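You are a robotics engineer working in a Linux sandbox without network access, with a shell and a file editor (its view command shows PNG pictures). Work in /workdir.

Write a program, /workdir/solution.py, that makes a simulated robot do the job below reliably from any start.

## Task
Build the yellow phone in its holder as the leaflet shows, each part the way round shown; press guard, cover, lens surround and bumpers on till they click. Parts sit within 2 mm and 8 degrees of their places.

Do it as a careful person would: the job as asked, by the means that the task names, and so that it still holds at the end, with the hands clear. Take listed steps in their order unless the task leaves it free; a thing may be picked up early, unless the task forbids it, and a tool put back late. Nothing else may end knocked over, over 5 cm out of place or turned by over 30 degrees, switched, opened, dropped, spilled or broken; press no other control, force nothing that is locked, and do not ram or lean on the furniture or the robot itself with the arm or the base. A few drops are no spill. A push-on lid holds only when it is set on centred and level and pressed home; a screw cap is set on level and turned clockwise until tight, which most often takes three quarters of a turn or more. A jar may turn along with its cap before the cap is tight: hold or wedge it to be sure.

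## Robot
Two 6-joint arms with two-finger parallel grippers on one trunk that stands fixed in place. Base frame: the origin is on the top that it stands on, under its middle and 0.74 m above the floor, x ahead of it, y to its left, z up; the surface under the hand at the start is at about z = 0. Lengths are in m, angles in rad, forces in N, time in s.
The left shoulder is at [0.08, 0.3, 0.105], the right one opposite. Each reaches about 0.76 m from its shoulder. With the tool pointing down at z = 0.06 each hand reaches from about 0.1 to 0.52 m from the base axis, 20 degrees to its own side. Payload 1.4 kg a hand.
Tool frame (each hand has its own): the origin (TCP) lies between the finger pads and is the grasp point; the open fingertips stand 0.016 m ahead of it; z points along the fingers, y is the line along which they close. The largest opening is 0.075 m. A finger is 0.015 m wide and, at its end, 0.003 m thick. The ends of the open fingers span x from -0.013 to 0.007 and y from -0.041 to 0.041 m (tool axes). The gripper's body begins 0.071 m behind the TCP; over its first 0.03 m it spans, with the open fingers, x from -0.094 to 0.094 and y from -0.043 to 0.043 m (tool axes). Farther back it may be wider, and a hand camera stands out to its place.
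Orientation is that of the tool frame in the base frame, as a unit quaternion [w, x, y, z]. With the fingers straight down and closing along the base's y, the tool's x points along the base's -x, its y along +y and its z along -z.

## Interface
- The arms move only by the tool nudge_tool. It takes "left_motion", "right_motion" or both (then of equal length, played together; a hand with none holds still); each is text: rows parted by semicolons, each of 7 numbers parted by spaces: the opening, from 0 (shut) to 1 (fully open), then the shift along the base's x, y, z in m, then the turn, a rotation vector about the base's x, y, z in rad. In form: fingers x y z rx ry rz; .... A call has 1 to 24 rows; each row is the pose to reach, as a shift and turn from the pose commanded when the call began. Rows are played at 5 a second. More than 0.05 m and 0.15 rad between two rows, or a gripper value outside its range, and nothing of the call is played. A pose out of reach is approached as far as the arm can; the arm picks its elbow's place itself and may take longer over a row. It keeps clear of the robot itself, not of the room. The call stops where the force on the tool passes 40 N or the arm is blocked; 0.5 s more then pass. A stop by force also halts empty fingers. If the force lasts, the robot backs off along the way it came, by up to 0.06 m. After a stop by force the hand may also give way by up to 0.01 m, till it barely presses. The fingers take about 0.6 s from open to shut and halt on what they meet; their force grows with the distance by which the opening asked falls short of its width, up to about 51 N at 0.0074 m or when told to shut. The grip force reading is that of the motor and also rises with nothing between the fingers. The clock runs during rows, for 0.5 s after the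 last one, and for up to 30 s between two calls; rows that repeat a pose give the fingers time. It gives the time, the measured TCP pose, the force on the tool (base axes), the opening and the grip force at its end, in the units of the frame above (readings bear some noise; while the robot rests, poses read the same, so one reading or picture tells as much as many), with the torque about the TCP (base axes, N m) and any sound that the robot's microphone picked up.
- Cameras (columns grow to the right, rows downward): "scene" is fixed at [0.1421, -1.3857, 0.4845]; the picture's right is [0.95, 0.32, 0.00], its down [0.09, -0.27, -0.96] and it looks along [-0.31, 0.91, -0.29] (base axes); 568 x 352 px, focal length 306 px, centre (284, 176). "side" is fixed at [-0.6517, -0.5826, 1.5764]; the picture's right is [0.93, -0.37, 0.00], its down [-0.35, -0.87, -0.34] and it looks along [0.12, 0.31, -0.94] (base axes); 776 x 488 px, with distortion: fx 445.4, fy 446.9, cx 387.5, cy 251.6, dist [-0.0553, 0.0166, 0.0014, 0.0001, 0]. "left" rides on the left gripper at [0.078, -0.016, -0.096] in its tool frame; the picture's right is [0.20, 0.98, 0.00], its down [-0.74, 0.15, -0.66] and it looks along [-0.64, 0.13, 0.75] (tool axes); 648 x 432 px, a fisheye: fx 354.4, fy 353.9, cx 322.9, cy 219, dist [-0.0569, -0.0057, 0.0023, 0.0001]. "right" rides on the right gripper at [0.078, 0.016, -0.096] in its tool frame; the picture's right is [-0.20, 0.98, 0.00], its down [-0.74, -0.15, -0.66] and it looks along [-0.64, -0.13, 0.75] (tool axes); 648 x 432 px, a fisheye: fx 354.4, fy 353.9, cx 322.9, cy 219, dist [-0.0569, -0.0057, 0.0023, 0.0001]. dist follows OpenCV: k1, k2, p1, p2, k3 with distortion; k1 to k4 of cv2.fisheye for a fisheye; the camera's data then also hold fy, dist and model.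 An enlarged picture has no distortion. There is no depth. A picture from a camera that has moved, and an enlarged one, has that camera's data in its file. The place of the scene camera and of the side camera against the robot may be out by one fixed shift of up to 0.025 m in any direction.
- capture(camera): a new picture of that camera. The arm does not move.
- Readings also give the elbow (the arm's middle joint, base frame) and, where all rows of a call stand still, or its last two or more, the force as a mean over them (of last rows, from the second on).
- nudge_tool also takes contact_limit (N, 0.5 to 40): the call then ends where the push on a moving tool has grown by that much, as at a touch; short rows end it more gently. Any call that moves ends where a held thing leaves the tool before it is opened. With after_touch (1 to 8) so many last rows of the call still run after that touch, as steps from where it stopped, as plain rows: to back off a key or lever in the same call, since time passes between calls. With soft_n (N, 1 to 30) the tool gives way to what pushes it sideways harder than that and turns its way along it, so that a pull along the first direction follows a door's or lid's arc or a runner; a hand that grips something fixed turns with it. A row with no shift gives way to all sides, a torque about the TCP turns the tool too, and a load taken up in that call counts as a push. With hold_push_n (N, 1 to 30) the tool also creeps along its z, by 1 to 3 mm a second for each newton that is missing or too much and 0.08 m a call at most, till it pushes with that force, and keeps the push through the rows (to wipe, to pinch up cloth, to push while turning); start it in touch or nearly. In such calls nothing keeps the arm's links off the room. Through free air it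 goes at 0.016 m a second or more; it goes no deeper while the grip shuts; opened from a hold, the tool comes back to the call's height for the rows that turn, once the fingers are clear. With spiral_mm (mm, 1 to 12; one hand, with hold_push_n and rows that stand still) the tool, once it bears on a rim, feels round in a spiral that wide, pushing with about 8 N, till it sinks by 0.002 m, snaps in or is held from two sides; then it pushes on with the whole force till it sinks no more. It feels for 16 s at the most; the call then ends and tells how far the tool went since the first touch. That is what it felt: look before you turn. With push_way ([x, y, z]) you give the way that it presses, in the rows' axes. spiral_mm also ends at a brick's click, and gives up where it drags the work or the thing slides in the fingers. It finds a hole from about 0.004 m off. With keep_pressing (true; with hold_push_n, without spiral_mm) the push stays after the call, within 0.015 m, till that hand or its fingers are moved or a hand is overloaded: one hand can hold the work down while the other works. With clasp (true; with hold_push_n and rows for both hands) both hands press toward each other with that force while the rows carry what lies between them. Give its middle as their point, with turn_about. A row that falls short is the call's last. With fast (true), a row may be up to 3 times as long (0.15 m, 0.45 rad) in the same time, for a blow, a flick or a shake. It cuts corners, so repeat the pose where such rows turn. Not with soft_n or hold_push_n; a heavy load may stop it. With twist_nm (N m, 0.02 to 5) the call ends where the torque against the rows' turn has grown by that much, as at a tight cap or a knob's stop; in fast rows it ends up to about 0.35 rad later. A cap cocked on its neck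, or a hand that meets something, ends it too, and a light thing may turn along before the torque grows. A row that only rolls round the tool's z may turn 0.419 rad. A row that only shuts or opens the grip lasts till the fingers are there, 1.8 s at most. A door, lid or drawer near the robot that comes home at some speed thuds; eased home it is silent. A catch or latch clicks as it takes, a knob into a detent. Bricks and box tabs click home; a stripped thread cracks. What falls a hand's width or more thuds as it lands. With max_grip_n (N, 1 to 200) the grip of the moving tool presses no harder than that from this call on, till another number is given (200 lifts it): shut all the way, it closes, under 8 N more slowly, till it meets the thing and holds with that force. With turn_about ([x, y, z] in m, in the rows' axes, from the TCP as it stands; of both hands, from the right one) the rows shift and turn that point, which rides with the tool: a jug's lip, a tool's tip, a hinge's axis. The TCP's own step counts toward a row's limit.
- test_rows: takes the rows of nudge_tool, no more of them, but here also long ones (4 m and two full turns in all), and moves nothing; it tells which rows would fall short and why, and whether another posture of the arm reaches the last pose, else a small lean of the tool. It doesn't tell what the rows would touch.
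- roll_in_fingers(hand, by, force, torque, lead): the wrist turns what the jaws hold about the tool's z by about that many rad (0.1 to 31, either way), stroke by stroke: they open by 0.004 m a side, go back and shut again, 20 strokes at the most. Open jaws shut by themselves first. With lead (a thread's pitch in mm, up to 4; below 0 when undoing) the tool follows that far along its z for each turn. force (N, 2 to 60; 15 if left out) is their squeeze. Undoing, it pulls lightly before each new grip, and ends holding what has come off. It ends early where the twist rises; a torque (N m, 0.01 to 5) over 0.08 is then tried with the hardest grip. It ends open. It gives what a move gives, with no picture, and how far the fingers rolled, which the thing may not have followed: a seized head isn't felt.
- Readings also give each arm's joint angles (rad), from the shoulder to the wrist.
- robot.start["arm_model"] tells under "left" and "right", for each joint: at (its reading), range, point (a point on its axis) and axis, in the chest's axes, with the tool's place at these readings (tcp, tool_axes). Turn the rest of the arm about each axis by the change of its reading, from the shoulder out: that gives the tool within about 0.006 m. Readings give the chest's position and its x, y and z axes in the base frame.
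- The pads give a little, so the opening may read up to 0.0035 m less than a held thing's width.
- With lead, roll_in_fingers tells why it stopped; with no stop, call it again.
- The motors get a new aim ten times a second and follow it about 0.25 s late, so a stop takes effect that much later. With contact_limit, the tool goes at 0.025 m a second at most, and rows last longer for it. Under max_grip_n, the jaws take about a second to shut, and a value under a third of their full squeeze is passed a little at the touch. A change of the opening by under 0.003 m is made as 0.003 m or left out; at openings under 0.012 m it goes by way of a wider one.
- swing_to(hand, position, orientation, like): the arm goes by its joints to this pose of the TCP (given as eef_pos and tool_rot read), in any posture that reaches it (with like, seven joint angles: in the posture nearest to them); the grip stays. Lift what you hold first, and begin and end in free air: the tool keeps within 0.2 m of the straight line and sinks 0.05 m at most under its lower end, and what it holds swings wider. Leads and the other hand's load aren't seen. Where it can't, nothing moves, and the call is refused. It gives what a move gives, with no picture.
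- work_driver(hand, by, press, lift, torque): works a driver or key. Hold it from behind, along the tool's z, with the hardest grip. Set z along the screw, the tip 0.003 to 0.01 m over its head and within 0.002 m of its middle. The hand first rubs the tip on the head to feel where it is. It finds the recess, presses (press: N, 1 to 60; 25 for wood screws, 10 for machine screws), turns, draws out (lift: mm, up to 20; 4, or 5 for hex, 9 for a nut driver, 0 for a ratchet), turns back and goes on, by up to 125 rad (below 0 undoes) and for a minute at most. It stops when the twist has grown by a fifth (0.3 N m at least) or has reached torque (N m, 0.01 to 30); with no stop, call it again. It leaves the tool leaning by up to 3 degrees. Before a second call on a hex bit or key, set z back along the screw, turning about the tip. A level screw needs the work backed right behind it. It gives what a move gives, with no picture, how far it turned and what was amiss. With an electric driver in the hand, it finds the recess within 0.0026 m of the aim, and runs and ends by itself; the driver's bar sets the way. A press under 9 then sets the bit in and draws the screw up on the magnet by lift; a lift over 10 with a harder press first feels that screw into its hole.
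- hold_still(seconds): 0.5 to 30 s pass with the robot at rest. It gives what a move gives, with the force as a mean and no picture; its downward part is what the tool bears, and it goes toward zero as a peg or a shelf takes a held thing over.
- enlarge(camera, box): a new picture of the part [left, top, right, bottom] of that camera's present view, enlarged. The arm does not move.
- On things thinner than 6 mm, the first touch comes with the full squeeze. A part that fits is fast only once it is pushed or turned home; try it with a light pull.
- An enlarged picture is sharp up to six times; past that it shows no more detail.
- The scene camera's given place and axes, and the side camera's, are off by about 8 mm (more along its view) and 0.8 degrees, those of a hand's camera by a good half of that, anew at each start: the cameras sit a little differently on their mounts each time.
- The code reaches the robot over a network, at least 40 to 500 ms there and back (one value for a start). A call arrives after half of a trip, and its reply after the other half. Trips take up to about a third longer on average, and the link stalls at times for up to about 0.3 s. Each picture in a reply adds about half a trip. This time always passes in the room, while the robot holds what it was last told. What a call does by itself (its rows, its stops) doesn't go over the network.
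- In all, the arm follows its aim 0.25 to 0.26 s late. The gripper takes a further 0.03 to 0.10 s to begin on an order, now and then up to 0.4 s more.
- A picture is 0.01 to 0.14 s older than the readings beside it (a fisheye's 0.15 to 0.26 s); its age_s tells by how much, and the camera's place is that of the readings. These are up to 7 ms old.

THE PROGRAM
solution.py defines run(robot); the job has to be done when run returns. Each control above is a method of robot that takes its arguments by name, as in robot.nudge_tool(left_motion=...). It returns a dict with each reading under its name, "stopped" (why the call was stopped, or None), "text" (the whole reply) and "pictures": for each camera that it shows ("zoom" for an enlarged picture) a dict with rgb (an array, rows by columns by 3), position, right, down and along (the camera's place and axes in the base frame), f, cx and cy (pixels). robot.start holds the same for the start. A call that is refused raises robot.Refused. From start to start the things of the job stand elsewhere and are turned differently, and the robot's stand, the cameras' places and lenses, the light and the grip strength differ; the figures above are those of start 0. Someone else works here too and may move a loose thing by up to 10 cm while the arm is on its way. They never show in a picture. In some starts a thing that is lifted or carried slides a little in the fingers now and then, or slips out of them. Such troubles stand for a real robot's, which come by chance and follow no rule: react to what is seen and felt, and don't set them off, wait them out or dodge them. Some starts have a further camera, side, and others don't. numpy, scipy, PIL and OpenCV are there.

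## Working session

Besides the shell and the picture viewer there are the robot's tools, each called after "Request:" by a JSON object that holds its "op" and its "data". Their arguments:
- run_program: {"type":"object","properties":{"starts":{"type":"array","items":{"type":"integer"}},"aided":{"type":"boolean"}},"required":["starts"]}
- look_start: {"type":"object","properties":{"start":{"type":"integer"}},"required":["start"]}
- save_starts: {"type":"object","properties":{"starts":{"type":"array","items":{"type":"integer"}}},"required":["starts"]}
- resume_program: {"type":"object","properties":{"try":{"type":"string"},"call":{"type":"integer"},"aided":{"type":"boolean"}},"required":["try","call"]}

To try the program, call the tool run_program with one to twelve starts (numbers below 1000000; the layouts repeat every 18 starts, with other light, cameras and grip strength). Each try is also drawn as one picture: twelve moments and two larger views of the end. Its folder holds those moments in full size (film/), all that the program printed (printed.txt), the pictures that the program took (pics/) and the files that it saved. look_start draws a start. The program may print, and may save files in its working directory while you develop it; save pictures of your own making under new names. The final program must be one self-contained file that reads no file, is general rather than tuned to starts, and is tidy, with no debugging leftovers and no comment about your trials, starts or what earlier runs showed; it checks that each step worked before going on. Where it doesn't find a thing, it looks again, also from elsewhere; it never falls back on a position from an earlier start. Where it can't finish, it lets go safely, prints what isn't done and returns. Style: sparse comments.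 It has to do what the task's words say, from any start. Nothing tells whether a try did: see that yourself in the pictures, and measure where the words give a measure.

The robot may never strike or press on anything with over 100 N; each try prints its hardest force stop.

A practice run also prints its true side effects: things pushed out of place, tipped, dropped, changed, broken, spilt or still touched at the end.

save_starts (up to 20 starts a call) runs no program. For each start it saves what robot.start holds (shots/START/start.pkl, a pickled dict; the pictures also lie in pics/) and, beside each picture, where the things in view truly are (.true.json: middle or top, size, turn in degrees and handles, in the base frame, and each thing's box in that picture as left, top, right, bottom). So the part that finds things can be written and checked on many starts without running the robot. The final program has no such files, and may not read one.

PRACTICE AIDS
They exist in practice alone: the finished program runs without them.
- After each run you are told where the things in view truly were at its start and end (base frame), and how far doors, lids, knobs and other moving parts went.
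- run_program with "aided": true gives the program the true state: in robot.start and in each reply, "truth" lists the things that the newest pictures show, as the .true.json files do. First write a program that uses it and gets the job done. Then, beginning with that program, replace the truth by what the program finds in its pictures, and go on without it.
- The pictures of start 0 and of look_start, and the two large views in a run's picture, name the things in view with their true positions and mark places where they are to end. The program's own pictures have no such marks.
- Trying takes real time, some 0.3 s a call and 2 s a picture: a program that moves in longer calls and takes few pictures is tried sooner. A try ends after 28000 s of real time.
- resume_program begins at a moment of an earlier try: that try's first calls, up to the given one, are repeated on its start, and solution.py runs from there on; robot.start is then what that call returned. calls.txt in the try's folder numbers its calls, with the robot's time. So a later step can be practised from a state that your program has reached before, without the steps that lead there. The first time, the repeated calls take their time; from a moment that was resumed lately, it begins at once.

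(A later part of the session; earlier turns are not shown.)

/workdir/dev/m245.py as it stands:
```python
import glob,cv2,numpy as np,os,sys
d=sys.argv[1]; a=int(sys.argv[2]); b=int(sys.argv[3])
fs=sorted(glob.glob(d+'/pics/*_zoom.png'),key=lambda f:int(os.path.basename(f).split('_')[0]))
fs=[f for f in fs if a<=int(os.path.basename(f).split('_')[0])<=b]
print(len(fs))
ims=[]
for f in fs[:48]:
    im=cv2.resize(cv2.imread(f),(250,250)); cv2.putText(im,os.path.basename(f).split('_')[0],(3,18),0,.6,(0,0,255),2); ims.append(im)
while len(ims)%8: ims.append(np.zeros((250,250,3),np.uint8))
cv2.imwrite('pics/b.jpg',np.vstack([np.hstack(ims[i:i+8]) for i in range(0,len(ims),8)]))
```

```bash
cd /workdir && ls src && wc -l src/* && cat src/k_work.py
```

```text
a_geometry.py
b_shapes.py
c_view.py
d_rig.py
e_arm.py
f_locate.py
g_parts.py
h_bench.py
i_sight.py
j_plan.py
k_work.py
   117 src/a_geometry.py
   142 src/b_shapes.py
   117 src/c_view.py
   102 src/d_rig.py
   333 src/e_arm.py
    79 src/f_locate.py
    82 src/g_parts.py
   159 src/h_bench.py
   413 src/i_sight.py
   271 src/j_plan.py
   579 src/k_work.py
  2394 total


PATIENCE = 1800  # Seconds for one part.


class Job:
    """Both arms and what they know of the bench."""

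    def __init__(self, robot):
        self.bench = Bench()
        self.arms = [Arm(robot, side, self.bench.fixed) for side in ('left', 'right')]
        self.refuted, self.refusal, self.deadline, self.overturned = [], robot.Refused, np.inf, False

    @property
    def clock(self):
        return max(arm.reply['clock'] for arm in self.arms)

    @property
    def clicked(self):
        return any(arm.clicked for arm in self.arms)

    def go(self, arm, T, grip=None):
        """Rises, crosses over and comes down to T, with the other arm out of the way."""
        for other in self.arms:
            if other is not arm:
                park(other)
        step = gap(T, arm.tool)
        if norm(step[:2]) > 6 or norm(step[3:]) > 0.1:
            if arm.tool[2, 3] < CRUISE - 3:
                arm.rise(CRUISE - arm.tool[2, 3])
            if grip is not None and grip < arm.grip:
                arm.fingers(grip)
            arm.travel(shifted(T, max(CRUISE - T[2, 3], 0) * Z), grip, rest=0)
        if not arm.line(T, grip, pace=10, rest=1):
            arm.bar(T)

    def nearest(self, point):
        return sorted(self.arms, key=lambda arm: norm(point - arm.shoulder) + 60 * arm.parked)

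    def face(self, point, height, rolls, arms=None):
        """Brings a hand to look at a point; gives its arm, or None."""
        for arm in arms or self.nearest(point):
            for T in facing(arm, point, height, rolls):
                try:
                    self.go(arm, T, OPEN)
                    return arm
                except Trouble:
                    continue
        return None

    def look(self, arm, point, radius, rough, *without):
        """An enlarged view round a point. What it shows of the phone or the mat corrects the hand's pose."""
        view = arm.look(point, radius)
        others = self.bench.solids(point, 2 * radius, *without)
        if arm.load:
            others += placed(arm.load.part.kind.shape.solids, arm.tool @ arm.load.hold)
        covered = any(part.seated and part.kind is COVER for part in self.bench.parts)
        doubt, reaches = ([3, 3, 2.5] + [0.5 * DEG] * 3, (7, 4, 2, 1, 0.5)) if rough else (
            [1, 1, 1] + [0.2 * DEG] * 3, (2, 1, 0.5))
        trust = (1, 0, 0) if OUTER.covers(point[None])[0] and radius < 100 else (1, 0.3, 0.6)
        fit = arm.fit_rig(view, doubt, reaches, trust, covered, others)
        trace('  rig %.2f' % fit.support, fit.count, gap(fit.T, arm.tool)[:3], gap(fit.T, arm.tool)[3:] / DEG, 'sd', np.sqrt(np.diag(fit.covariance))[:3])  #DBG
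        arm.height_known = fit.count > 30 and fit.support > 0.4 and fit.covariance[2, 2] < 0.25
        if fit.count > 30 and fit.support > 0.4:
            if rough and fit.count > 80 and len(arm.sightings) < 30:
                arm.note_sighting(fit)
            arm.local = gap(fit.T, arm.true_pose(arm.q, arm.errors))
        view.T = arm.camera
        return view

    def scan(self, point, roll, arms=None):
        """A view from high up of what lies round a point, with its arm; or None."""
        rolls = (roll, 0.7 * roll, 0) if roll else (0, 1.3, -1.3)
        if arm := self.face(point, 150, rolls, arms):
            view = self.look(arm, point, 110, True)
            log('tile', arm, view, P=point)  #DBG
            return view, arm
        return None

    def is_new(self, part):
        return self.bench.lacks(part.kind) and not part.among(self.refuted) and not any(
            part.overlaps(other) for other in self.bench.parts)

    def survey(self):
        """Finds the phone with both hands, then the leaflet and the parts."""
        for arm, other in zip(self.arms, self.arms[::-1]):
            park(other)
            settle_in(arm)
        self.bench.add_robot(*(arm.shoulder for arm in self.arms))
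        scans = []
        for arm in self.arms[::-1]:
            for point, roll in tiles(arm, self.bench.robot):
                if not any(norm(point - seen) < 1 for _, _, seen in scans) and (scan := self.scan(point, roll, [arm])):
                    scans.append((*scan, point))
        foot = find_leaflet([view for view, _, _ in scans])
        trace('leaflet', foot is not None and foot[:2, 3])  #DBG
        if foot is not None:
            self.bench.add_leaflet(foot)
        for thorough in (False, True):
            kinds = [kind for kind in KINDS if self.bench.lacks(kind)]
            for part in by_worth(part for view, arm, point in scans if kinds
                                 for part in sift(Sight(view, arm, self.bench), kinds, point, (340, 340), thorough)):
                if (thorough or part.sure) and self.is_new(part):
                    self.bench.add(part)
                    trace('  adopt', describe(part))  #DBG

    def leads(self, kind, near, shift):
        """Likely finds of a part, first round a point and then all over the bench; the doubtful ones last."""
        near = np.r_[near[:2], MAT_TOP]
        around = [(near, 0)] + [(near + turn(Z * a * DEG) @ X * 60, roll)
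                                for a, roll in ((0, 1.3), (90, -1.3), (180, 1.3), (270, -1.3))]
        everywhere = sorted((tile for arm in self.arms for tile in tiles(arm, self.bench.robot)),
                            key=lambda tile: norm(tile[0] - near))
        doubtful = []
        for stops in (around, everywhere):
            for point, roll in stops:
                if scan := self.scan(point + shift, roll):
                    sight = Sight(*scan, self.bench)
                    found = by_worth(sift(sight, [kind], point + shift, (340, 340), True) + [
                        part for part in sight.traced(kind, point) if part.support > 0.6 and part.share > -0.3])
                    trace('  leads', [describe(part) for part in found[:3]])  #DBG
                    doubtful += found
                    yield from (part for part in found if part.sure)
            fresh = (part for part in by_worth(doubtful) if self.is_new(part))
            yield from islice(fresh, 2 if stops is around else 5)

    def search(self, kind, near):
        for shift in (0 * X, 30 * X + 45 * Y, 30 * X - 45 * Y):
            for lead in self.leads(kind, near, shift):
                if self.is_new(lead) and (part := self.inspect(lead)):
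                    return part
            if self.clock > self.deadline:
                break
            self.refuted.clear()
            # It may have been taken for another part.
            for other in list(self.bench.parts):
                if other in self.bench.parts and not other.seated and self.bench.lacks(kind) and mistakable(kind, other.kind):
                    self.inspect(other)
            if not self.bench.lacks(kind):
                raise Trouble(f'the {kind.name} was taken for another part')
        raise Lost(f'the {kind.name} was not found')

    def inspect(self, part):
        """Has a close look at a part, from more sides if in doubt. Gives it as it truly lies, or None."""
        kind, point = part.kind, part.middle
        self.bench.parts = [known for known in self.bench.parts if known is not part]
        rivals = [other for other in KINDS if mistakable(kind, other) and (
            self.bench.lacks(other) or any(known.kind is other and not known.sure for known in self.bench.parts))]
        sights, guesses, best = [], [], None
        for rolls in ((0, 0.7, -0.7), (1.3, 1.8, 0.7), (-1.3, -1.8, -0.7)):
            if arm := self.face(point, 55, rolls):
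                sights.append(Sight(self.look(arm, point, max(60, kind.radius + 20), True), arm, self.bench))
                guesses += sights[-1].examine(rivals, part)[:6]
                best = next(iter(by_worth(agreed(sights, guesses) if sights[1:] else guesses)), None)
                trace('  inspect', describe(best))  #DBG
                log('inspect', arm, sights[-1].view, parts=[best])  #DBG
                if plain(best, sights) if best and best.worth > 0 else sights[1:]:
                    break
        if best:
            best.T = true_way_up(best, sights)
            ground = self.bench.relief().at(apply(best.T, best.kind.shape.faces[:, :3]))
            rest = levelled(best, ground.max())
            if np.ptp(ground) < 0.1 and (abs(gap(rest.T, best.T)[2:5]) < (1.5, 2.5 * DEG, 2.5 * DEG)).all():
                best.T = rest.T
        if best and self.credible(best):
            if not self.bench.lacks(best.kind):
                self.bench.parts.remove(min(self.bench.loose(best.kind), key=lambda known: known.worth))
            self.bench.add(best)
            if best.kind is kind:
                return best
        self.refuted.append(part)
        return None

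    def credible(self, part):
        """On the phone a part's colours may not stand out, so its outline will do till the fingers find otherwise."""
        outlined = lies_at(part, nearest_place(part)) or part.support > 0.55 and OUTER.covers(part.middle[None])[0]
        return part.support > 0.4 and (part.share > min(0, 1 - 1.5 * part.support) or (
            outlined and part.share > -0.45 and part.worth > 0 and not part.among(self.refuted)))

    def refute(self, part):
        self.bench.parts.remove(part)
        self.refuted.append(part)

    def feel_ground(self, arm, T):
        """Learns the hand's height by touching what lies under the open fingers at T."""
        relief, tips = self.bench.relief(), hand_points(arm.opening - 0.6, arm.opening, 0)
        for depth in range(5, 14, 4):
            arm.line(shifted(T, (relief.lift(T, tips) - depth) * Z), pace=2, rest=1)
            if arm.read[2, 3] - arm.aim[2, 3] > 3:
                trace('  ground', relief.lift(arm.tool, tips))  #DBG
                arm.local[2] += np.clip(relief.lift(arm.tool, tips), -4, 4)
                return

    def track(self, arm, move, rough):
        """Finds the part anew from the hand that is about to take it."""
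        part = move.part
        sight = Sight(self.look(arm, part.middle, max(60, part.kind.radius + 15), rough, part), arm, self.bench, [part])
        shift, spin = (3, 4) if rough else (1.5, 2)
        doubt = doubt_in(pose(), (shift, shift, 0.05), (0.1, 0.1, spin)) if part.flat else doubt_in(
            pose(), (shift, shift, 0.5), [spin] * 3)
        seen = sight.follow(part, 2 * shift, doubt)
        trace('  track', describe(seen), gap(seen.T, part.T)[:3], gap(seen.T, part.T)[3:] / DEG)  #DBG
        log('track', arm, sight.view, parts=[seen])  #DBG
        if seen.support < 0.35 or seen.share < -0.55 or seen.T[:3, 2] @ part.T[:3, 2] < 0.7:
            arm.barred.append(part.T @ inv(move.hold))
            raise Trouble(f'the {part.kind.name} is not as it was')
        part.T = seen.T
        return part.T @ inv(move.hold)

    def pick(self, move):
        arm, part = move.arm, move.part
        tool = part.T @ inv(move.hold)
        up = unit(Z - tool[:3, 1] * tool[2, 1])
        self.go(arm, shifted(tool, 18 * up), move.opening)
        tool, between = self.track(arm, move, True), False
        for _ in range(5):
            if not between:
                arm.line(shifted(tool, (part.kind.size[2] + 5) * up), pace=4)
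                arm.settle(shifted(tool, (part.kind.size[2] + 5) * up), 1)
                tool = self.track(arm, move, False)
                if not arm.line(tool, pace=3):
                    arm.bar(tool)
                if part.flat and not arm.height_known and part.bottom < 1:
                    self.feel_ground(arm, tool)
            between = arm.settle(tool, 0.6, 0.35, min(2 + (move.opening - move.width) / 4, 4))
            tool = self.track(arm, move, False)
            miss = gap(tool, arm.tool)[:3] @ tool[:3, :3]
            trace('  miss', miss)  #DBG
            if (abs(miss) < (1.2, 1, 0.6 if part.kind.chunky else 0.45)).all():
                break
        # Rubber is met gently, lest it shoot out of the fingers.
        grip, force = (7, 5) if part.kind is BUMPER else (0, 18)
        arm.fingers(grip, max_grip_n=force)
        arm.fingers(0)
        trace('  held', arm.opening, move.width)  #DBG
        if not -(6.5 if part.kind is BUMPER else 2.2) < arm.opening - move.width < 1.2:
            arm.barred.append(tool)
            if arm.opening < 1 and part.share < 0:
                self.refute(part)
            elif arm.opening > 1:
                arm.fingers(move.opening, max_grip_n=200)
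            raise Trouble(f'the fingers did not get hold of the {part.kind.name}')
        # The pads have centred the part and squared it to themselves.
        hold = inv(arm.tool) @ part.T
        way = hold[:3, :3] @ move.hold[1, :3]
        hold = shifted(hold, spin=np.cross(way, Y) * (Z + X if part.kind.symmetry else X))
        move.hold = shifted(hold, -apply(hold, part.kind.body.z[1] / 2 * Z)[1] * Y)
        arm.load = move
        self.bench.parts.remove(part)
        arm.rise(8, pace=4)

    def shove(self, part, planner):
        """Pushes a part along the ground with one finger, if there is a way to."""
        arm = min(self.arms, key=lambda arm: norm(part.middle - arm.shoulder))
        park(arm)
        for (start, end), opening in planner.shoves(arm, part)[:100]:
            inward = unit((arm.shoulder - start[:3, 3]) * (1, 1, 0))
            above = shifted(start, CRUISE * Z)
            if arm.allows(shifted(np.array([shifted(above, -70 * inward), above, start, end]), 3 * inward), opening):
                break
        else:
            return False
        trace('===== shove', arm.side, start[:3, 3], end[:3, 3], start[:3, 2], opening)  #DBG
        move = Move(arm, part, inv(start) @ part.T, 0, opening, None, 0)
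        self.go(arm, shifted(start, 20 * Z), opening)
        off = gap(self.track(arm, move, True), start)[:3] * (1, 1, 0)
        arm.settle(shifted(start, off + (part.kind.size[2] + 5) * Z), 1)
        self.feel_ground(arm, shifted(start, off))
        arm.line(shifted(start, off + 0.5 * Z), pace=3, rest=1)
        arm.line(shifted(end, off + 0.5 * Z), pace=4, rest=1)
        part.T = shifted(part.T, end[:3, 3] - start[:3, 3])
        arm.line(shifted(arm.tool, 3 * unit(start[:3, 3] - end[:3, 3])), pace=4)
        arm.rise(15, pace=5)
        return True

    def drag(self, part, angle):
        """Draws a part along under the shut fingertips, at an angle to the way onto the phone."""
        way = turn(Z * angle) @ unit(np.clip(part.middle, -35 * Y, 35 * Y) - part.middle * (1, 1, 0) + 1e-6 * X)
        hull, step = apply(part.T, part.kind.body.hull()), min(2 * part.kind.radius, 40) * way
        lead = 0.3 * part.middle + 0.7 * hull[hull @ way > (hull @ way).max() - 3].mean(0)
        ground = self.bench.relief(part).at(apply(part.T, part.kind.shape.faces[:, :3]) + step).max()
        if not (arm := self.face(lead, 55, (0, 0.7, -0.7))):
            raise Trouble(f'no way to take the {part.kind.name}')
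        trace('===== shove drag', arm.side, lead, step)  #DBG
        self.look(arm, lead, 60, True)
        top = pose(np.r_[lead[:2], hull[:, 2].max() + 4], arm.tool[:3, :3])
        arm.fingers(0)
        arm.settle(top, 1)
        top[2, 3] = min(lead[2], ground + part.kind.body.z[1]) - 4
        arm.line(top, pace=3, rest=1)
        arm.line(shifted(top, step), pace=4, rest=1)
        part.T = shifted(part.T, step / 2)
        arm.rise(20, pace=5)

    def in_hand(self, arm, move, view, prior, rough):
        """The hold as the view shows it."""
        part, tool = Part(move.part.kind, arm.tool @ move.hold), arm.tool
        sight = Sight(view, arm, self.bench)
        if rough:
            seen = sight.follow(part, 4, doubt_in(tool, (1.5, 0.3, 1.5), (0.5, 6, 0.7)), tool[:3, 1])
            slide = gap(seen.T, part.T)
            if norm(slide[:3]) > 1.2 or norm(slide[3:]) > 3 * DEG:
                prior = inv(tool) @ seen.T
            trace('  slide', describe(seen), slide[:3], slide[3:] / DEG)  #DBG
            part = seen
        seen = sight.judge(part.kind, part.T, doubt_in(tool, (0.4, 0.25, 0.25), (0.3, 0.6, 0.6)), (1, 0.6, 0.4), tool @ prior)
        if seen.support < 0.65:
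            slid = sight.follow(seen, 3, doubt_in(tool, (1.5, 0.4, 1), (3, 6, 2)), tool[:3, 1])
            if slid.support > max(seen.support + 0.15, 0.55):
                trace('  slide', describe(slid), gap(slid.T, seen.T)[:3], gap(slid.T, seen.T)[3:] / DEG)  #DBG
                seen, prior = slid, inv(tool) @ slid.T
        move.hold = inv(tool) @ seen.T
        trace('  in hand', describe(seen), gap(move.hold, prior)[:3], gap(move.hold, prior)[3:] / DEG)  #DBG
        log('in hand', arm, view, parts=[seen])  #DBG
        return prior

    def let_go(self, arm):
        """Opens just enough. Fingers that jam on something would lift it, so they try again higher up."""
        move, opening = arm.load, min(arm.load.width + 2.6, OPEN)
        for _ in range(4):
            move.part.T, arm.load = arm.tool @ move.hold, None
            arm.fingers(opening, max_grip_n=200)
            arm.fingers(opening)
            if arm.opening > opening - 0.8:
                break
            trace('  JAMMED', arm.opening, opening)  #DBG
            arm.fingers(0)
            arm.rise(2, pace=1)
        self.bench.parts.append(move.part)
        arm.rise(14, pace=3)

    def stage(self, move):
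        """Sets the held part down on the mat; a flat one that is held on edge is left to fall over."""
        arm, relief = move.arm, self.bench.relief()
        if not move.part.kind.chunky and abs(move.goal[2, 2]) < 0.5:
            self.go(arm, shifted(move.goal @ inv(move.hold), (move.clear(relief) + 7) * Z))
            self.let_go(arm)
            move.part.T, self.overturned = levelled(Part(move.part.kind, move.goal), MAT_TOP).T, False
            return
        self.go(arm, shifted(move.goal @ inv(move.hold), 10 * Z))
        view = self.look(arm, arm.tool[:3, 3], 65, True)
        self.in_hand(arm, move, view, move.hold, True)
        goal = move.goal if tilt_of(move.goal @ inv(move.hold)) > 139 * DEG else arm.tool @ move.hold
        tool = goal @ inv(move.hold)
        points = np.vstack([move.outline, hand_points(move.width, move.width + 3, 0)])
        tool = shifted(tool, relief.lift(tool, points) * Z)
        arm.settle(shifted(tool, 2 * Z), 1)
        arm.line(shifted(tool, -1.2 * Z), pace=1, rest=1)
        self.let_go(arm)

    def line_up(self, move, prior, height, rough=False):
        """Looks at the held part and gives its miss from the pose at that height over its goal."""
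        arm, goal = move.arm, move.goal
        view = self.look(arm, goal[:3, 3] + 5 * Z, view_radius(move.part.kind, goal), rough)
        prior[:] = self.in_hand(arm, move, view, prior, rough)
        miss = gap(shifted(goal, height * Z), arm.tool @ move.hold)
        trace('  miss', miss[:3], miss[3:] / DEG)  #DBG
        return norm(miss[:2]) + abs(miss[5]) * move.part.kind.radius / 2, -miss[2]

    def insert(self, move):
        """Lines the held part up over its place, and lowers it in or lets it drop the last bit."""
        arm, kind, relief, prior = move.arm, move.part.kind, self.bench.relief(), move.hold.copy()

        def at(height):
            return shifted(move.goal @ inv(move.hold), height * Z)

        high = max(kind.mouth, move.clear(relief)) + 2.5
        self.go(arm, at(high + 3))
        self.line_up(move, prior, high + 3, True)
        caught = True
        for k in range(7):
            low = max(kind.mouth, move.drop(relief)) + 0.8
            if caught and high > low + 3:
                for _ in range(3):
                    arm.settle(at(high), 0.5)
                    if self.line_up(move, prior, high)[0] < 0.6:
                        break
                arm.line(at(low), pace=2)
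            arm.settle(at(low), 0.35, 0.45)
            aside, above = self.line_up(move, prior, low)
            caught = above > 1.3
            trace('  down %.1f/%.1f/%.1f' % (high, low, above))  #DBG
            if aside < 0.36 + 0.07 * k and above < 0.7 + 0.1 * k:
                break
        drop = move.drop(relief)
        trace('  drop', drop, 'mouth', kind.mouth)  #DBG
        if drop < kind.mouth - 0.5:
            arm.circle(at(drop - 1.5), np.r_[0, 1, 2, 2.5, np.linspace(3, 0, 12)], 0.15)
            if drop > 0.5:
                arm.circle(at(drop + 0.3), np.linspace(2, 0, 8))
        self.let_go(arm)

    def touch(self, arm, top, height):
        """Comes down lightly on something; if the hand strays on the way, again with that made up for."""
        aim = top
        for k in range(3):
            if k:
                trace('  STRAY', gap(arm.tool, top)[:2])  #DBG
                aim = shifted(aim, 0.8 * gap(top, arm.tool)[:3] * (1, 1, 0))
                arm.rise(height + 4, pace=4)
            arm.settle(shifted(aim, height * Z), 0.7)
            arm.line(shifted(aim, -5 * Z), pace=2, rest=1)
            if norm(gap(top, arm.tool)[:2]) < 2.2:
                break

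    def push(self, arm, top, most):
        """Presses ever harder, keeping the hand from tipping, till it clicks."""
        lean = np.zeros(3)
        for depth in range(13, 100, 7):
            if self.clicked or arm.force[2] > most or not arm.line(shifted(top, -depth * Z, lean), pace=3, rest=1):
                break
            lean += gap(top, arm.tool)[3:]
        arm.line(shifted(top, -4 * Z), pace=8, rest=1)
        # If the hand has flown up, an overload made the robot take its measured pose for the commanded one.
        if arm.tool[2, 3] > top[2, 3] + 15:
            arm.aim = arm.read

    def seat(self, part):
        """Presses a part home, rubbing it about if it sits too high, and checks that it is in."""
        kind, goal = part.kind, nearest_place(part)
        point, radius = goal[:3, 3] + 3 * Z, view_radius(part.kind, goal)
        part.T = goal
        options = [(*pressing_pose(arm, part, self.bench.relief(), self.bench.relief(part)), arm) for arm in self.arms]
        _, top, opening, arm = min(options, key=lambda option: option[0])
        if top is None:
            raise Trouble(f'no way to press the {kind.name}')
        if arm.parked:
            self.go(arm, shifted(top, 20 * Z), OPEN)
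        for rub in (0, 4, 6):
            sight = Sight(self.look(arm, point, radius, not arm.local.any(), part), arm, self.bench, [part])
            seen = sight.follow(Part(kind, shifted(goal, kind.clicks * Z)), 3, doubt_in(goal, (1.5, 1.5, 0.7), (4, 4, 4)))
            off = gap(seen.T, goal)
            trace('  left', describe(seen), off[:3], off[3:] / DEG)  #DBG
            log('left', arm, sight.view, parts=[seen])  #DBG
            if seen.support < 0.3 or seen.share < -0.6 or not lies_at(seen, goal):
                break
            # Only when upside down do these lie low without a click.
            if rub and kind in TWO_FACED and off[2] < 0.6:
                self.overturned = True
                break
            self.go(arm, shifted(top, 9 * Z), opening)
            self.look(arm, point, radius, True)
            if rub:
                self.touch(arm, shifted(top, off[:3] * (1, 1, 0)), 5 + kind.clicks)
                arm.circle(shifted(top, -3 * Z), np.r_[0, 1, 2, 3, [rub] * 6, np.linspace(rub, 0, 12)], 0)
                arm.rise(8, pace=4)
            self.touch(arm, top, 3 + kind.clicks)
            if kind.clicks:
                self.push(arm, top, kind.push)
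                part.seated = self.clicked
                trace('  pressed', rub, '0', self.clicked, arm.side)  #DBG
            else:
                self.look(arm, point, radius, False)
                heights = heights_over(part, arm.tool)
                part.seated = heights.min() < 1.3 and heights.max() > -1.1 and off[2] < 2 and norm(off[3:5]) < 5.5 * DEG
                trace('  pressed', rub, 'high %.2f %.2f' % (heights.min(), heights.max()), gap(arm.tool, top)[:2])  #DBG
            arm.rise(16, pace=5)
            if part.seated:
                return
            arm.fingers(OPEN)
            if not kind.clicks and heights.max() < -1.4:
                self.refute(part)
                raise Trouble(f'the {kind.name} is not where it seemed to be')
        part.T = seen.T if seen.support > 0.3 else goal
        raise Trouble(f'the {kind.name} did not go home')

    def put_down(self, move):
        """Sets the held part down on the mat, or else back where it was; failing that, lets go of it."""
        arm, part = move.arm, move.part
        spot = min(free_spots([arm], part.kind, self.bench.relief()), key=lambda spot: norm(spot - arm.tool[:3, 3]))
        for goal in [pose(spot + 5 * Z, T[:3, :3]) for T in (arm.tool @ move.hold, part.T)] + [part.T]:
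            try:
                move.goal = goal
                return self.stage(move)
            except Trouble:
                if not arm.load:
                    raise
        self.let_go(arm)

    def free_hands(self):
        """Sets down what a hand still holds, and lifts it clear."""
        for arm in self.arms:
            if arm.load:
                self.put_down(arm.load)
            elif not arm.parked and arm.tool[2, 3] < CRUISE - 3:
                arm.fingers(max(arm.grip, min(arm.opening + 4, OPEN)) if arm.opening > 3 else arm.grip, max_grip_n=200)
                arm.rise(CRUISE - arm.tool[2, 3], pace=6)

    def install(self, kind, place):
        near, coaxed, angle = place[:3, 3], False, 0
        for arm in self.arms:
            arm.clicked, arm.barred = False, []
        self.deadline, self.overturned = self.clock + PATIENCE, False
        for _ in range(24):
            if self.clock > self.deadline:
                break
            try:
                self.free_hands()
                part = min(self.bench.loose(kind), key=lambda part: norm(part.middle - place[:3, 3]), default=None)
                near = part.middle if part else near
                part = part and self.inspect(part) or self.search(kind, near)
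                if self.overturned:
                    part.T = kind.twins(part.T)[0]
                planner = Planner(self.arms, self.bench, part, place)
                move = planner.plan(part)
                if lies_at(part, place) and not (move and coaxed):
                    coaxed = True
                    return self.seat(part)
                if not move:
                    for arm in self.arms:
                        arm.barred.clear()
                    if not self.shove(part, planner):
                        self.drag(part, angle)
                        angle += 2.4
                    continue
                trace('=====', kind.name, move.arm.side, 'final' if move.final else 'relay', 'cost %.1f' % move.cost, 'hold', move.hold[:3, 3], 'tilts', 180 - tilt_of(part.T @ inv(move.hold)) / DEG, 180 - tilt_of(move.goal @ inv(move.hold)) / DEG, move.width, move.opening, move.goal[:3, 3])  #DBG
                self.pick(move)
                self.arms[0].clicked = self.arms[1].clicked = coaxed = False
                if not move.final:
                    self.stage(move)
                    continue
                self.insert(move)
                coaxed = True
                return self.seat(part)
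            except Slipped as trouble:
                print(f'{kind.name}: it slipped out of the fingers')
                trace('!!! slipped')  #DBG
                fallen = trouble.args[0]
                fallen.T = shifted(fallen.T, self.bench.relief().lift(fallen.T, kind.hull) * Z)
                self.bench.parts.append(fallen)
            except (Trouble, self.refusal) as trouble:
                print(f'{kind.name}: {trouble}')
                trace('!!!', trouble)  #DBG
        raise Lost(f'the {kind.name} is not in its place')


def mistakable(kind, other):
    return 0.6 < other.radius / kind.radius < 1.6


def nearest_place(part):
    """Of the poses that are right for a part, the one nearest to its own."""
    places = [T for place in part.kind.places for T in part.kind.alike(place)]
    return min(places, key=lambda T: norm(gap(T, part.T) * (1, 1, 1, 10, 10, 10)))


def lies_at(part, place):
    """Whether a part is so near its place that a finger can coax it in."""
    offs = gap(part.kind.alike(place), part.T)
    return norm(offs[0, :2]) < 5 and norm(offs[:, 3:]).min() < 25 * DEG


def heights_over(part, tool):
    """How far the shut fingers stand over a part, were they a little off to this side or that."""
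    relief = Relief()
    relief.add(part)
    return -relief.lift(shifted(tool, 0.7 * np.array([X, Y, -X, -Y])), hand_points(-0.6, 0, 0))


def view_radius(kind, goal):
    """Wide enough to show the part and the nearer end of the phone."""
    return max(45, kind.radius + 15, 92 - abs(goal[1, 3]))


def run(robot):
    job = Job(robot)
    steps = [(kind, place) for kind in KINDS for place in kind.places]
    try:
        job.survey()
        while steps:
            job.install(*steps[0])
            steps.pop(0)
    except (Trouble, Lost, robot.Refused) as trouble:
        print(f'Gave up: {trouble}. Not built in:', ', '.join(kind.name for kind, _ in steps))
    for step in (job.free_hands, *(partial(park, arm) for arm in job.arms)):
        try:
            step()
        except (Trouble, robot.Refused) as trouble:
            print(trouble)
```

```bash
cd /workdir && python3 dev/m245.py runs/045_start245 440 765 && python3 - <<'E'
import cv2,numpy as np,glob
ims=[]
for s in (238,242,243,247):
    im=cv2.imread(f'runs/045_start{s}/film.png')
    ims.append(im[560:1000])
cv2.imwrite('pics/c.jpg',np.vstack(ims))
E
```

```text
62
```

View /workdir/pics/b.jpg

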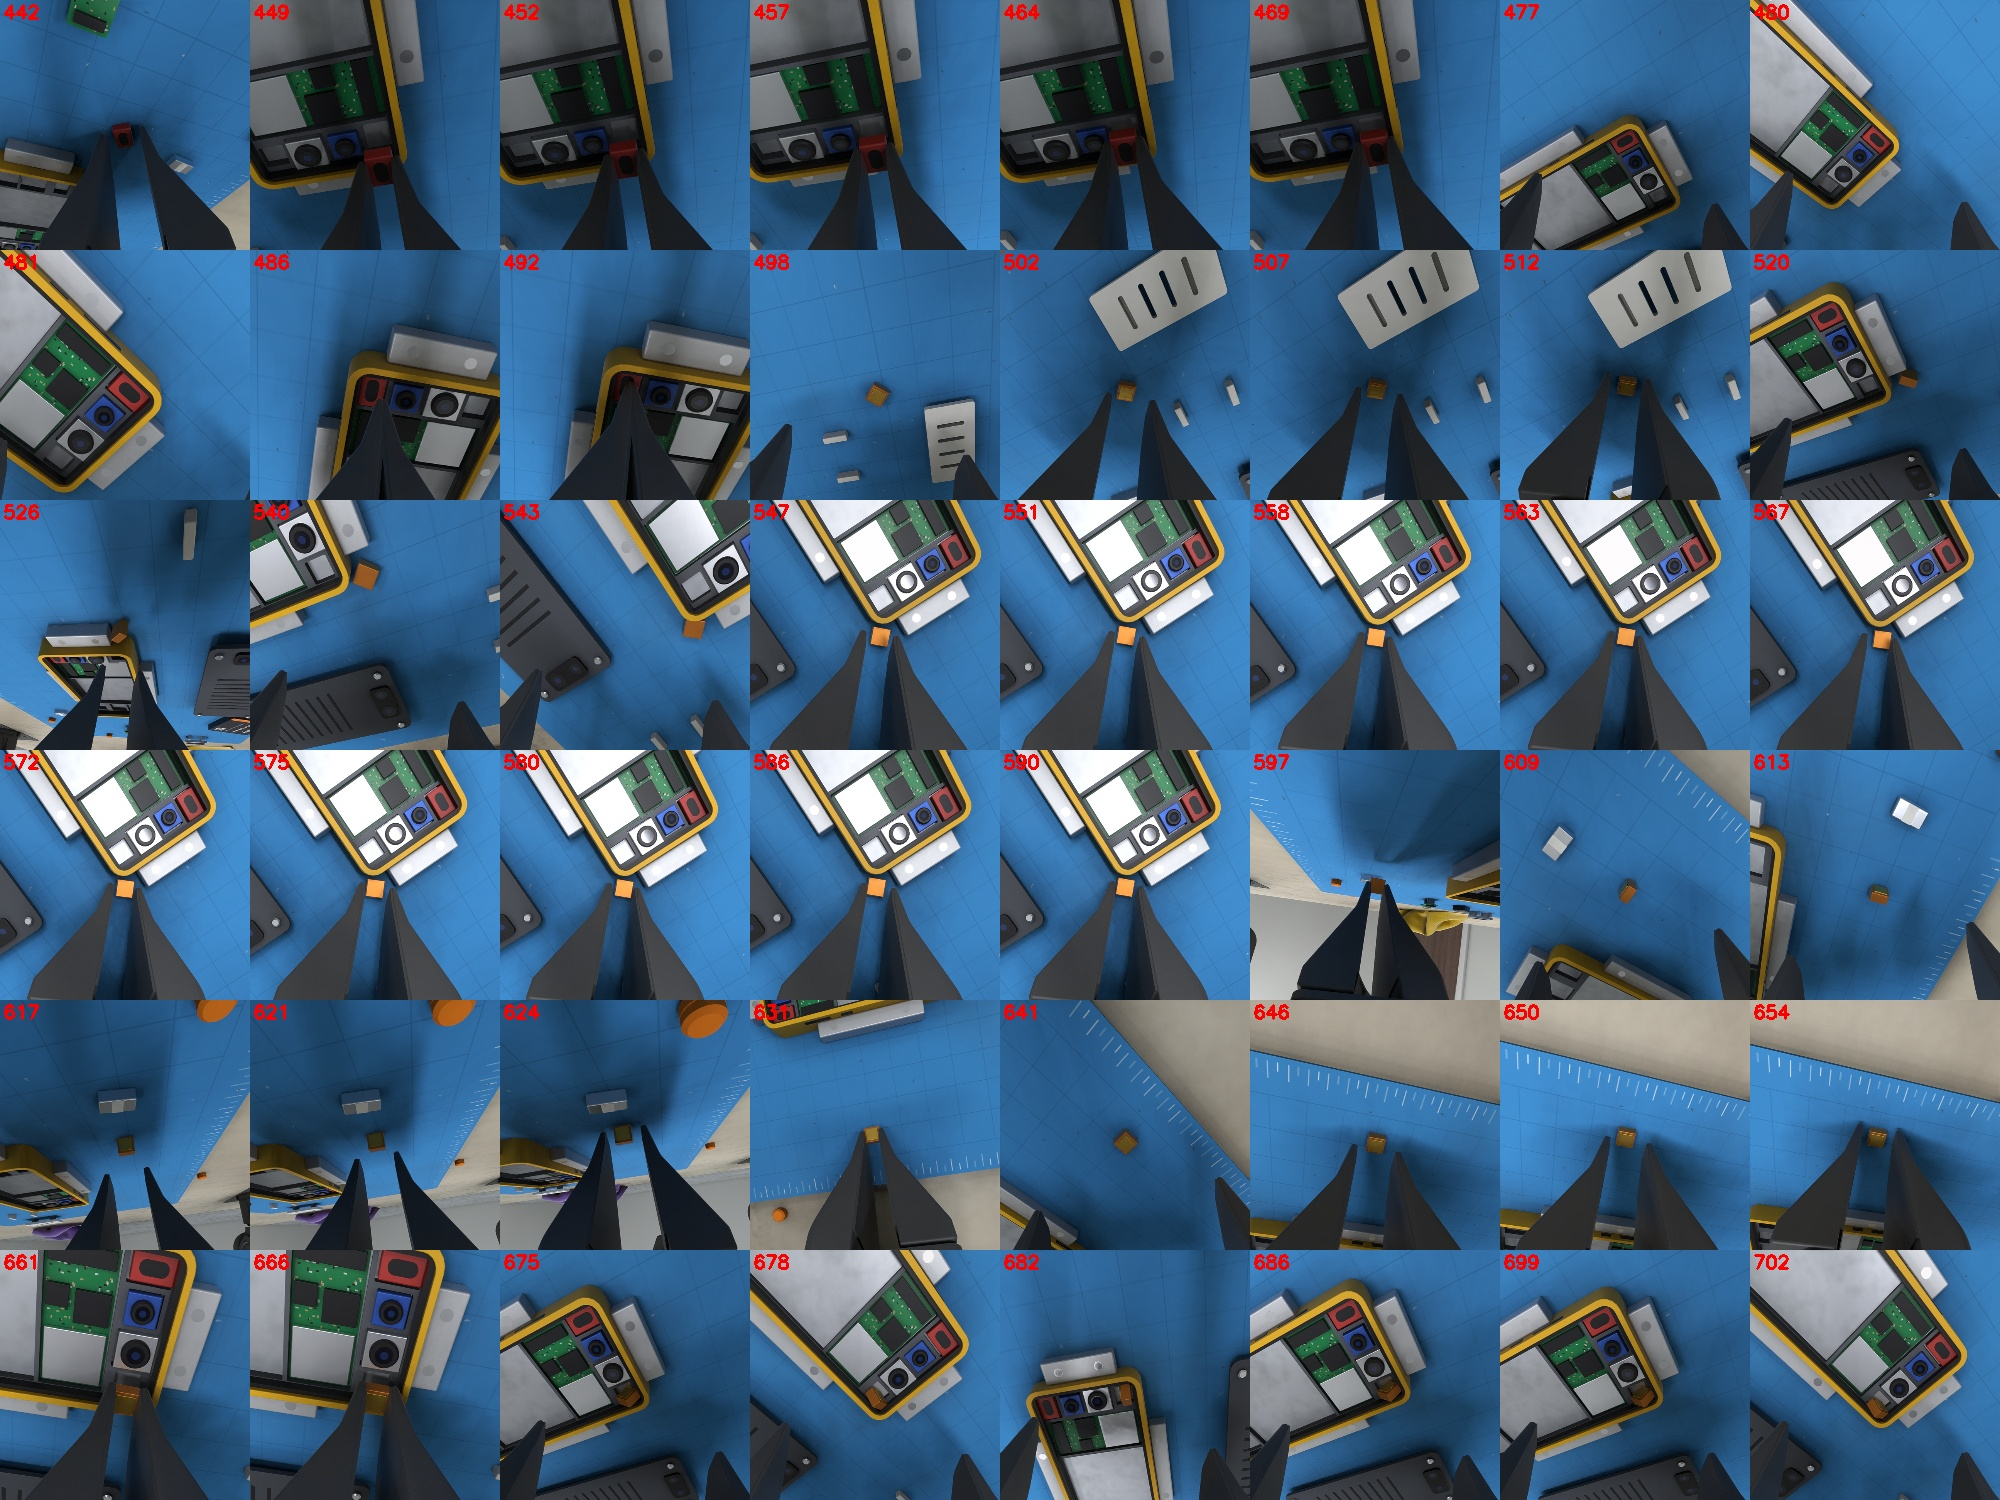

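View /workdir/pics/c.jpg

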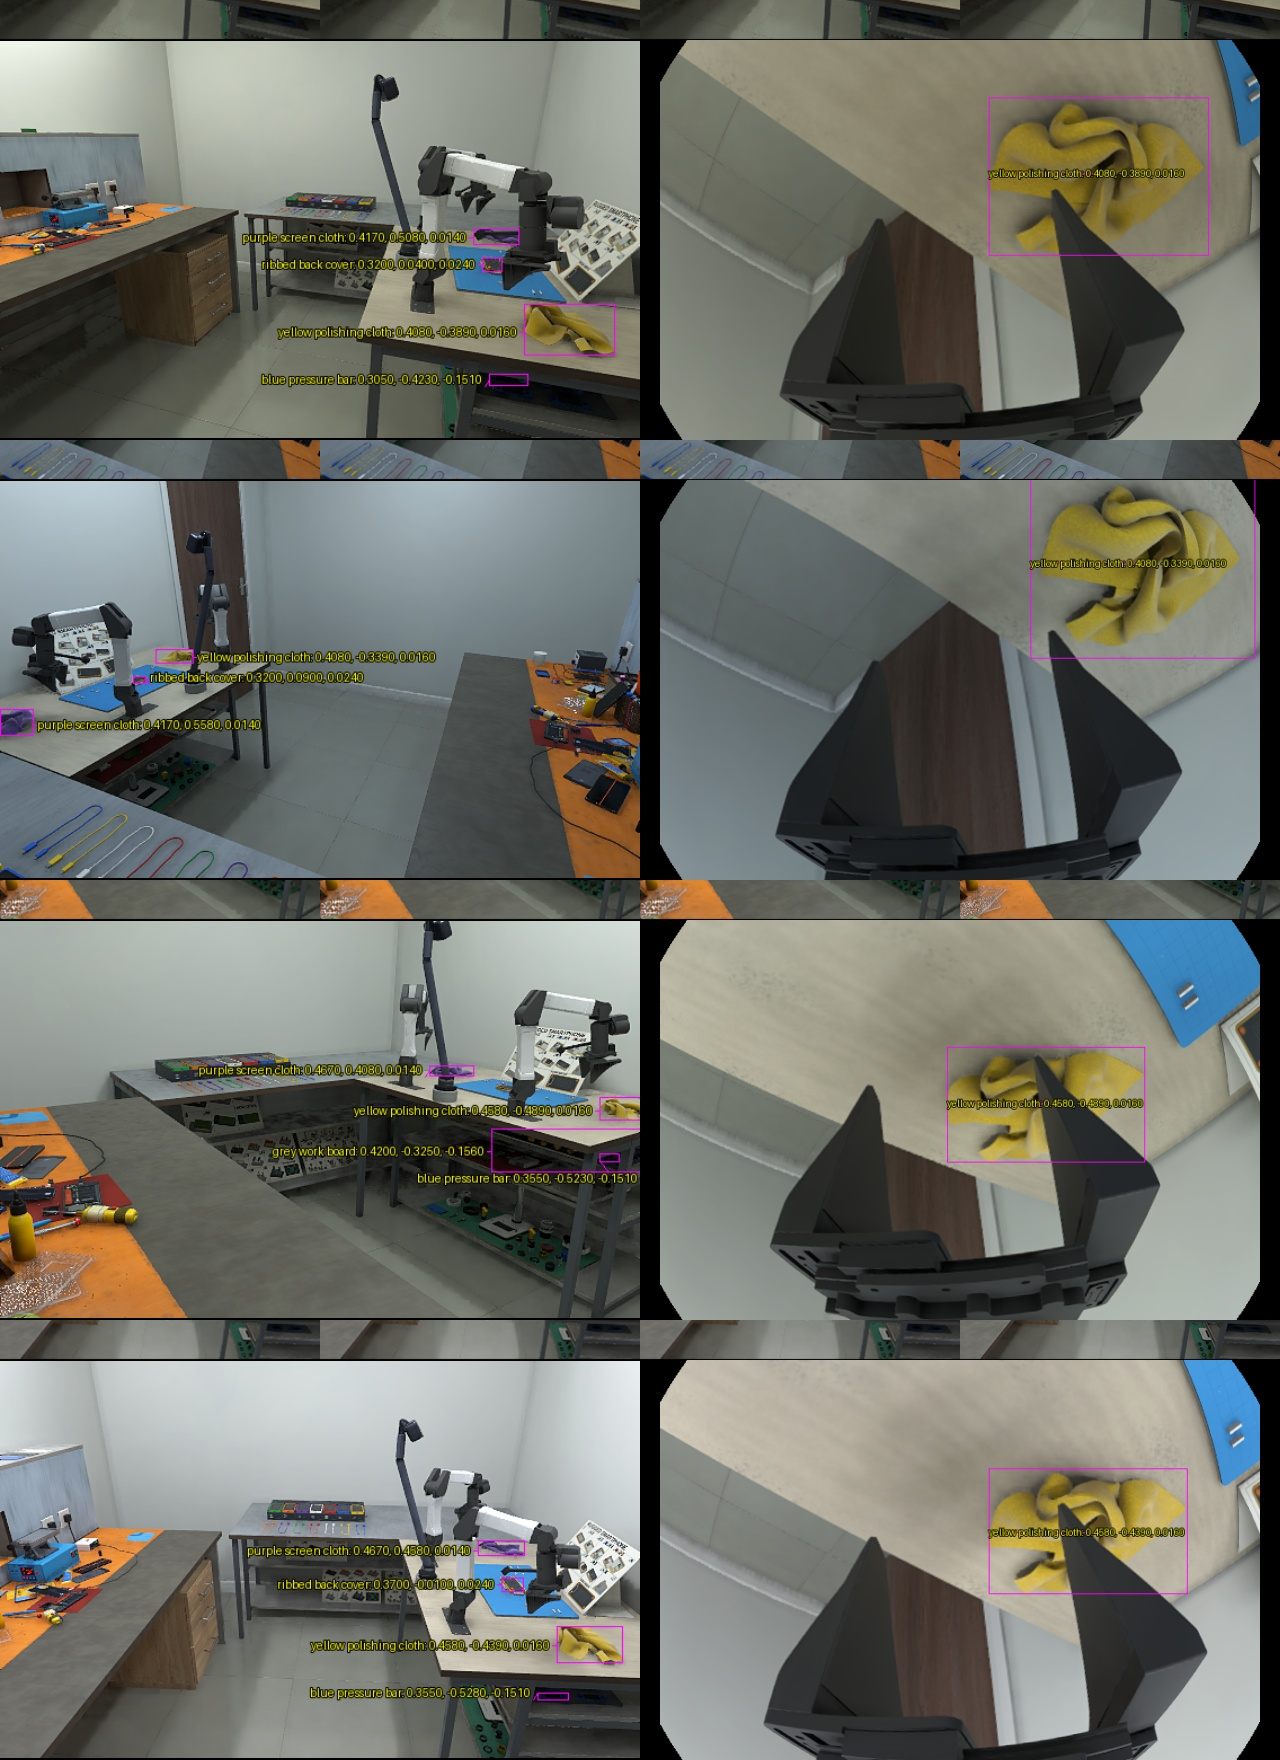

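```bash
cd /workdir && cat > dev/sur.py <<'E'
import glob,cv2,numpy as np,os,sys
rows=[]
for s in sys.argv[2:]:
    d=f'runs/{sys.argv[1]}_start{s}'
    fs=sorted(glob.glob(d+'/pics/*_zoom.png'),key=lambda f:int(os.path.basename(f).split('_')[0]))[-75:]
    sc=[]
    for f in fs:
        im=cv2.imread(f); h=cv2.cvtColor(im,cv2.COLOR_BGR2HSV)
        yel=((h[...,0]>17)&(h[...,0]<32)&(h[...,1]>150)).mean()
        sc.append(yel)
    good=[f for f,y in zip(fs,sc) if y>0.012]
    pick=[good[int(i)] for i in np.linspace(0,len(good)-1,6)]
    ims=[]
    for f in pick:
        im=cv2.resize(cv2.imread(f),(320,320)); cv2.putText(im,s+':'+os.path.basename(f).split('_')[0],(3,18),0,.6,(0,0,255),2); ims.append(im)
    rows.append(np.hstack(ims))
cv2.imwrite('pics/c.jpg',np.vstack(rows))
E
python3 dev/sur.py 045 238 242 243 247; python3 dev/m245.py runs/045_start245 675 1000
```

```text
49
```

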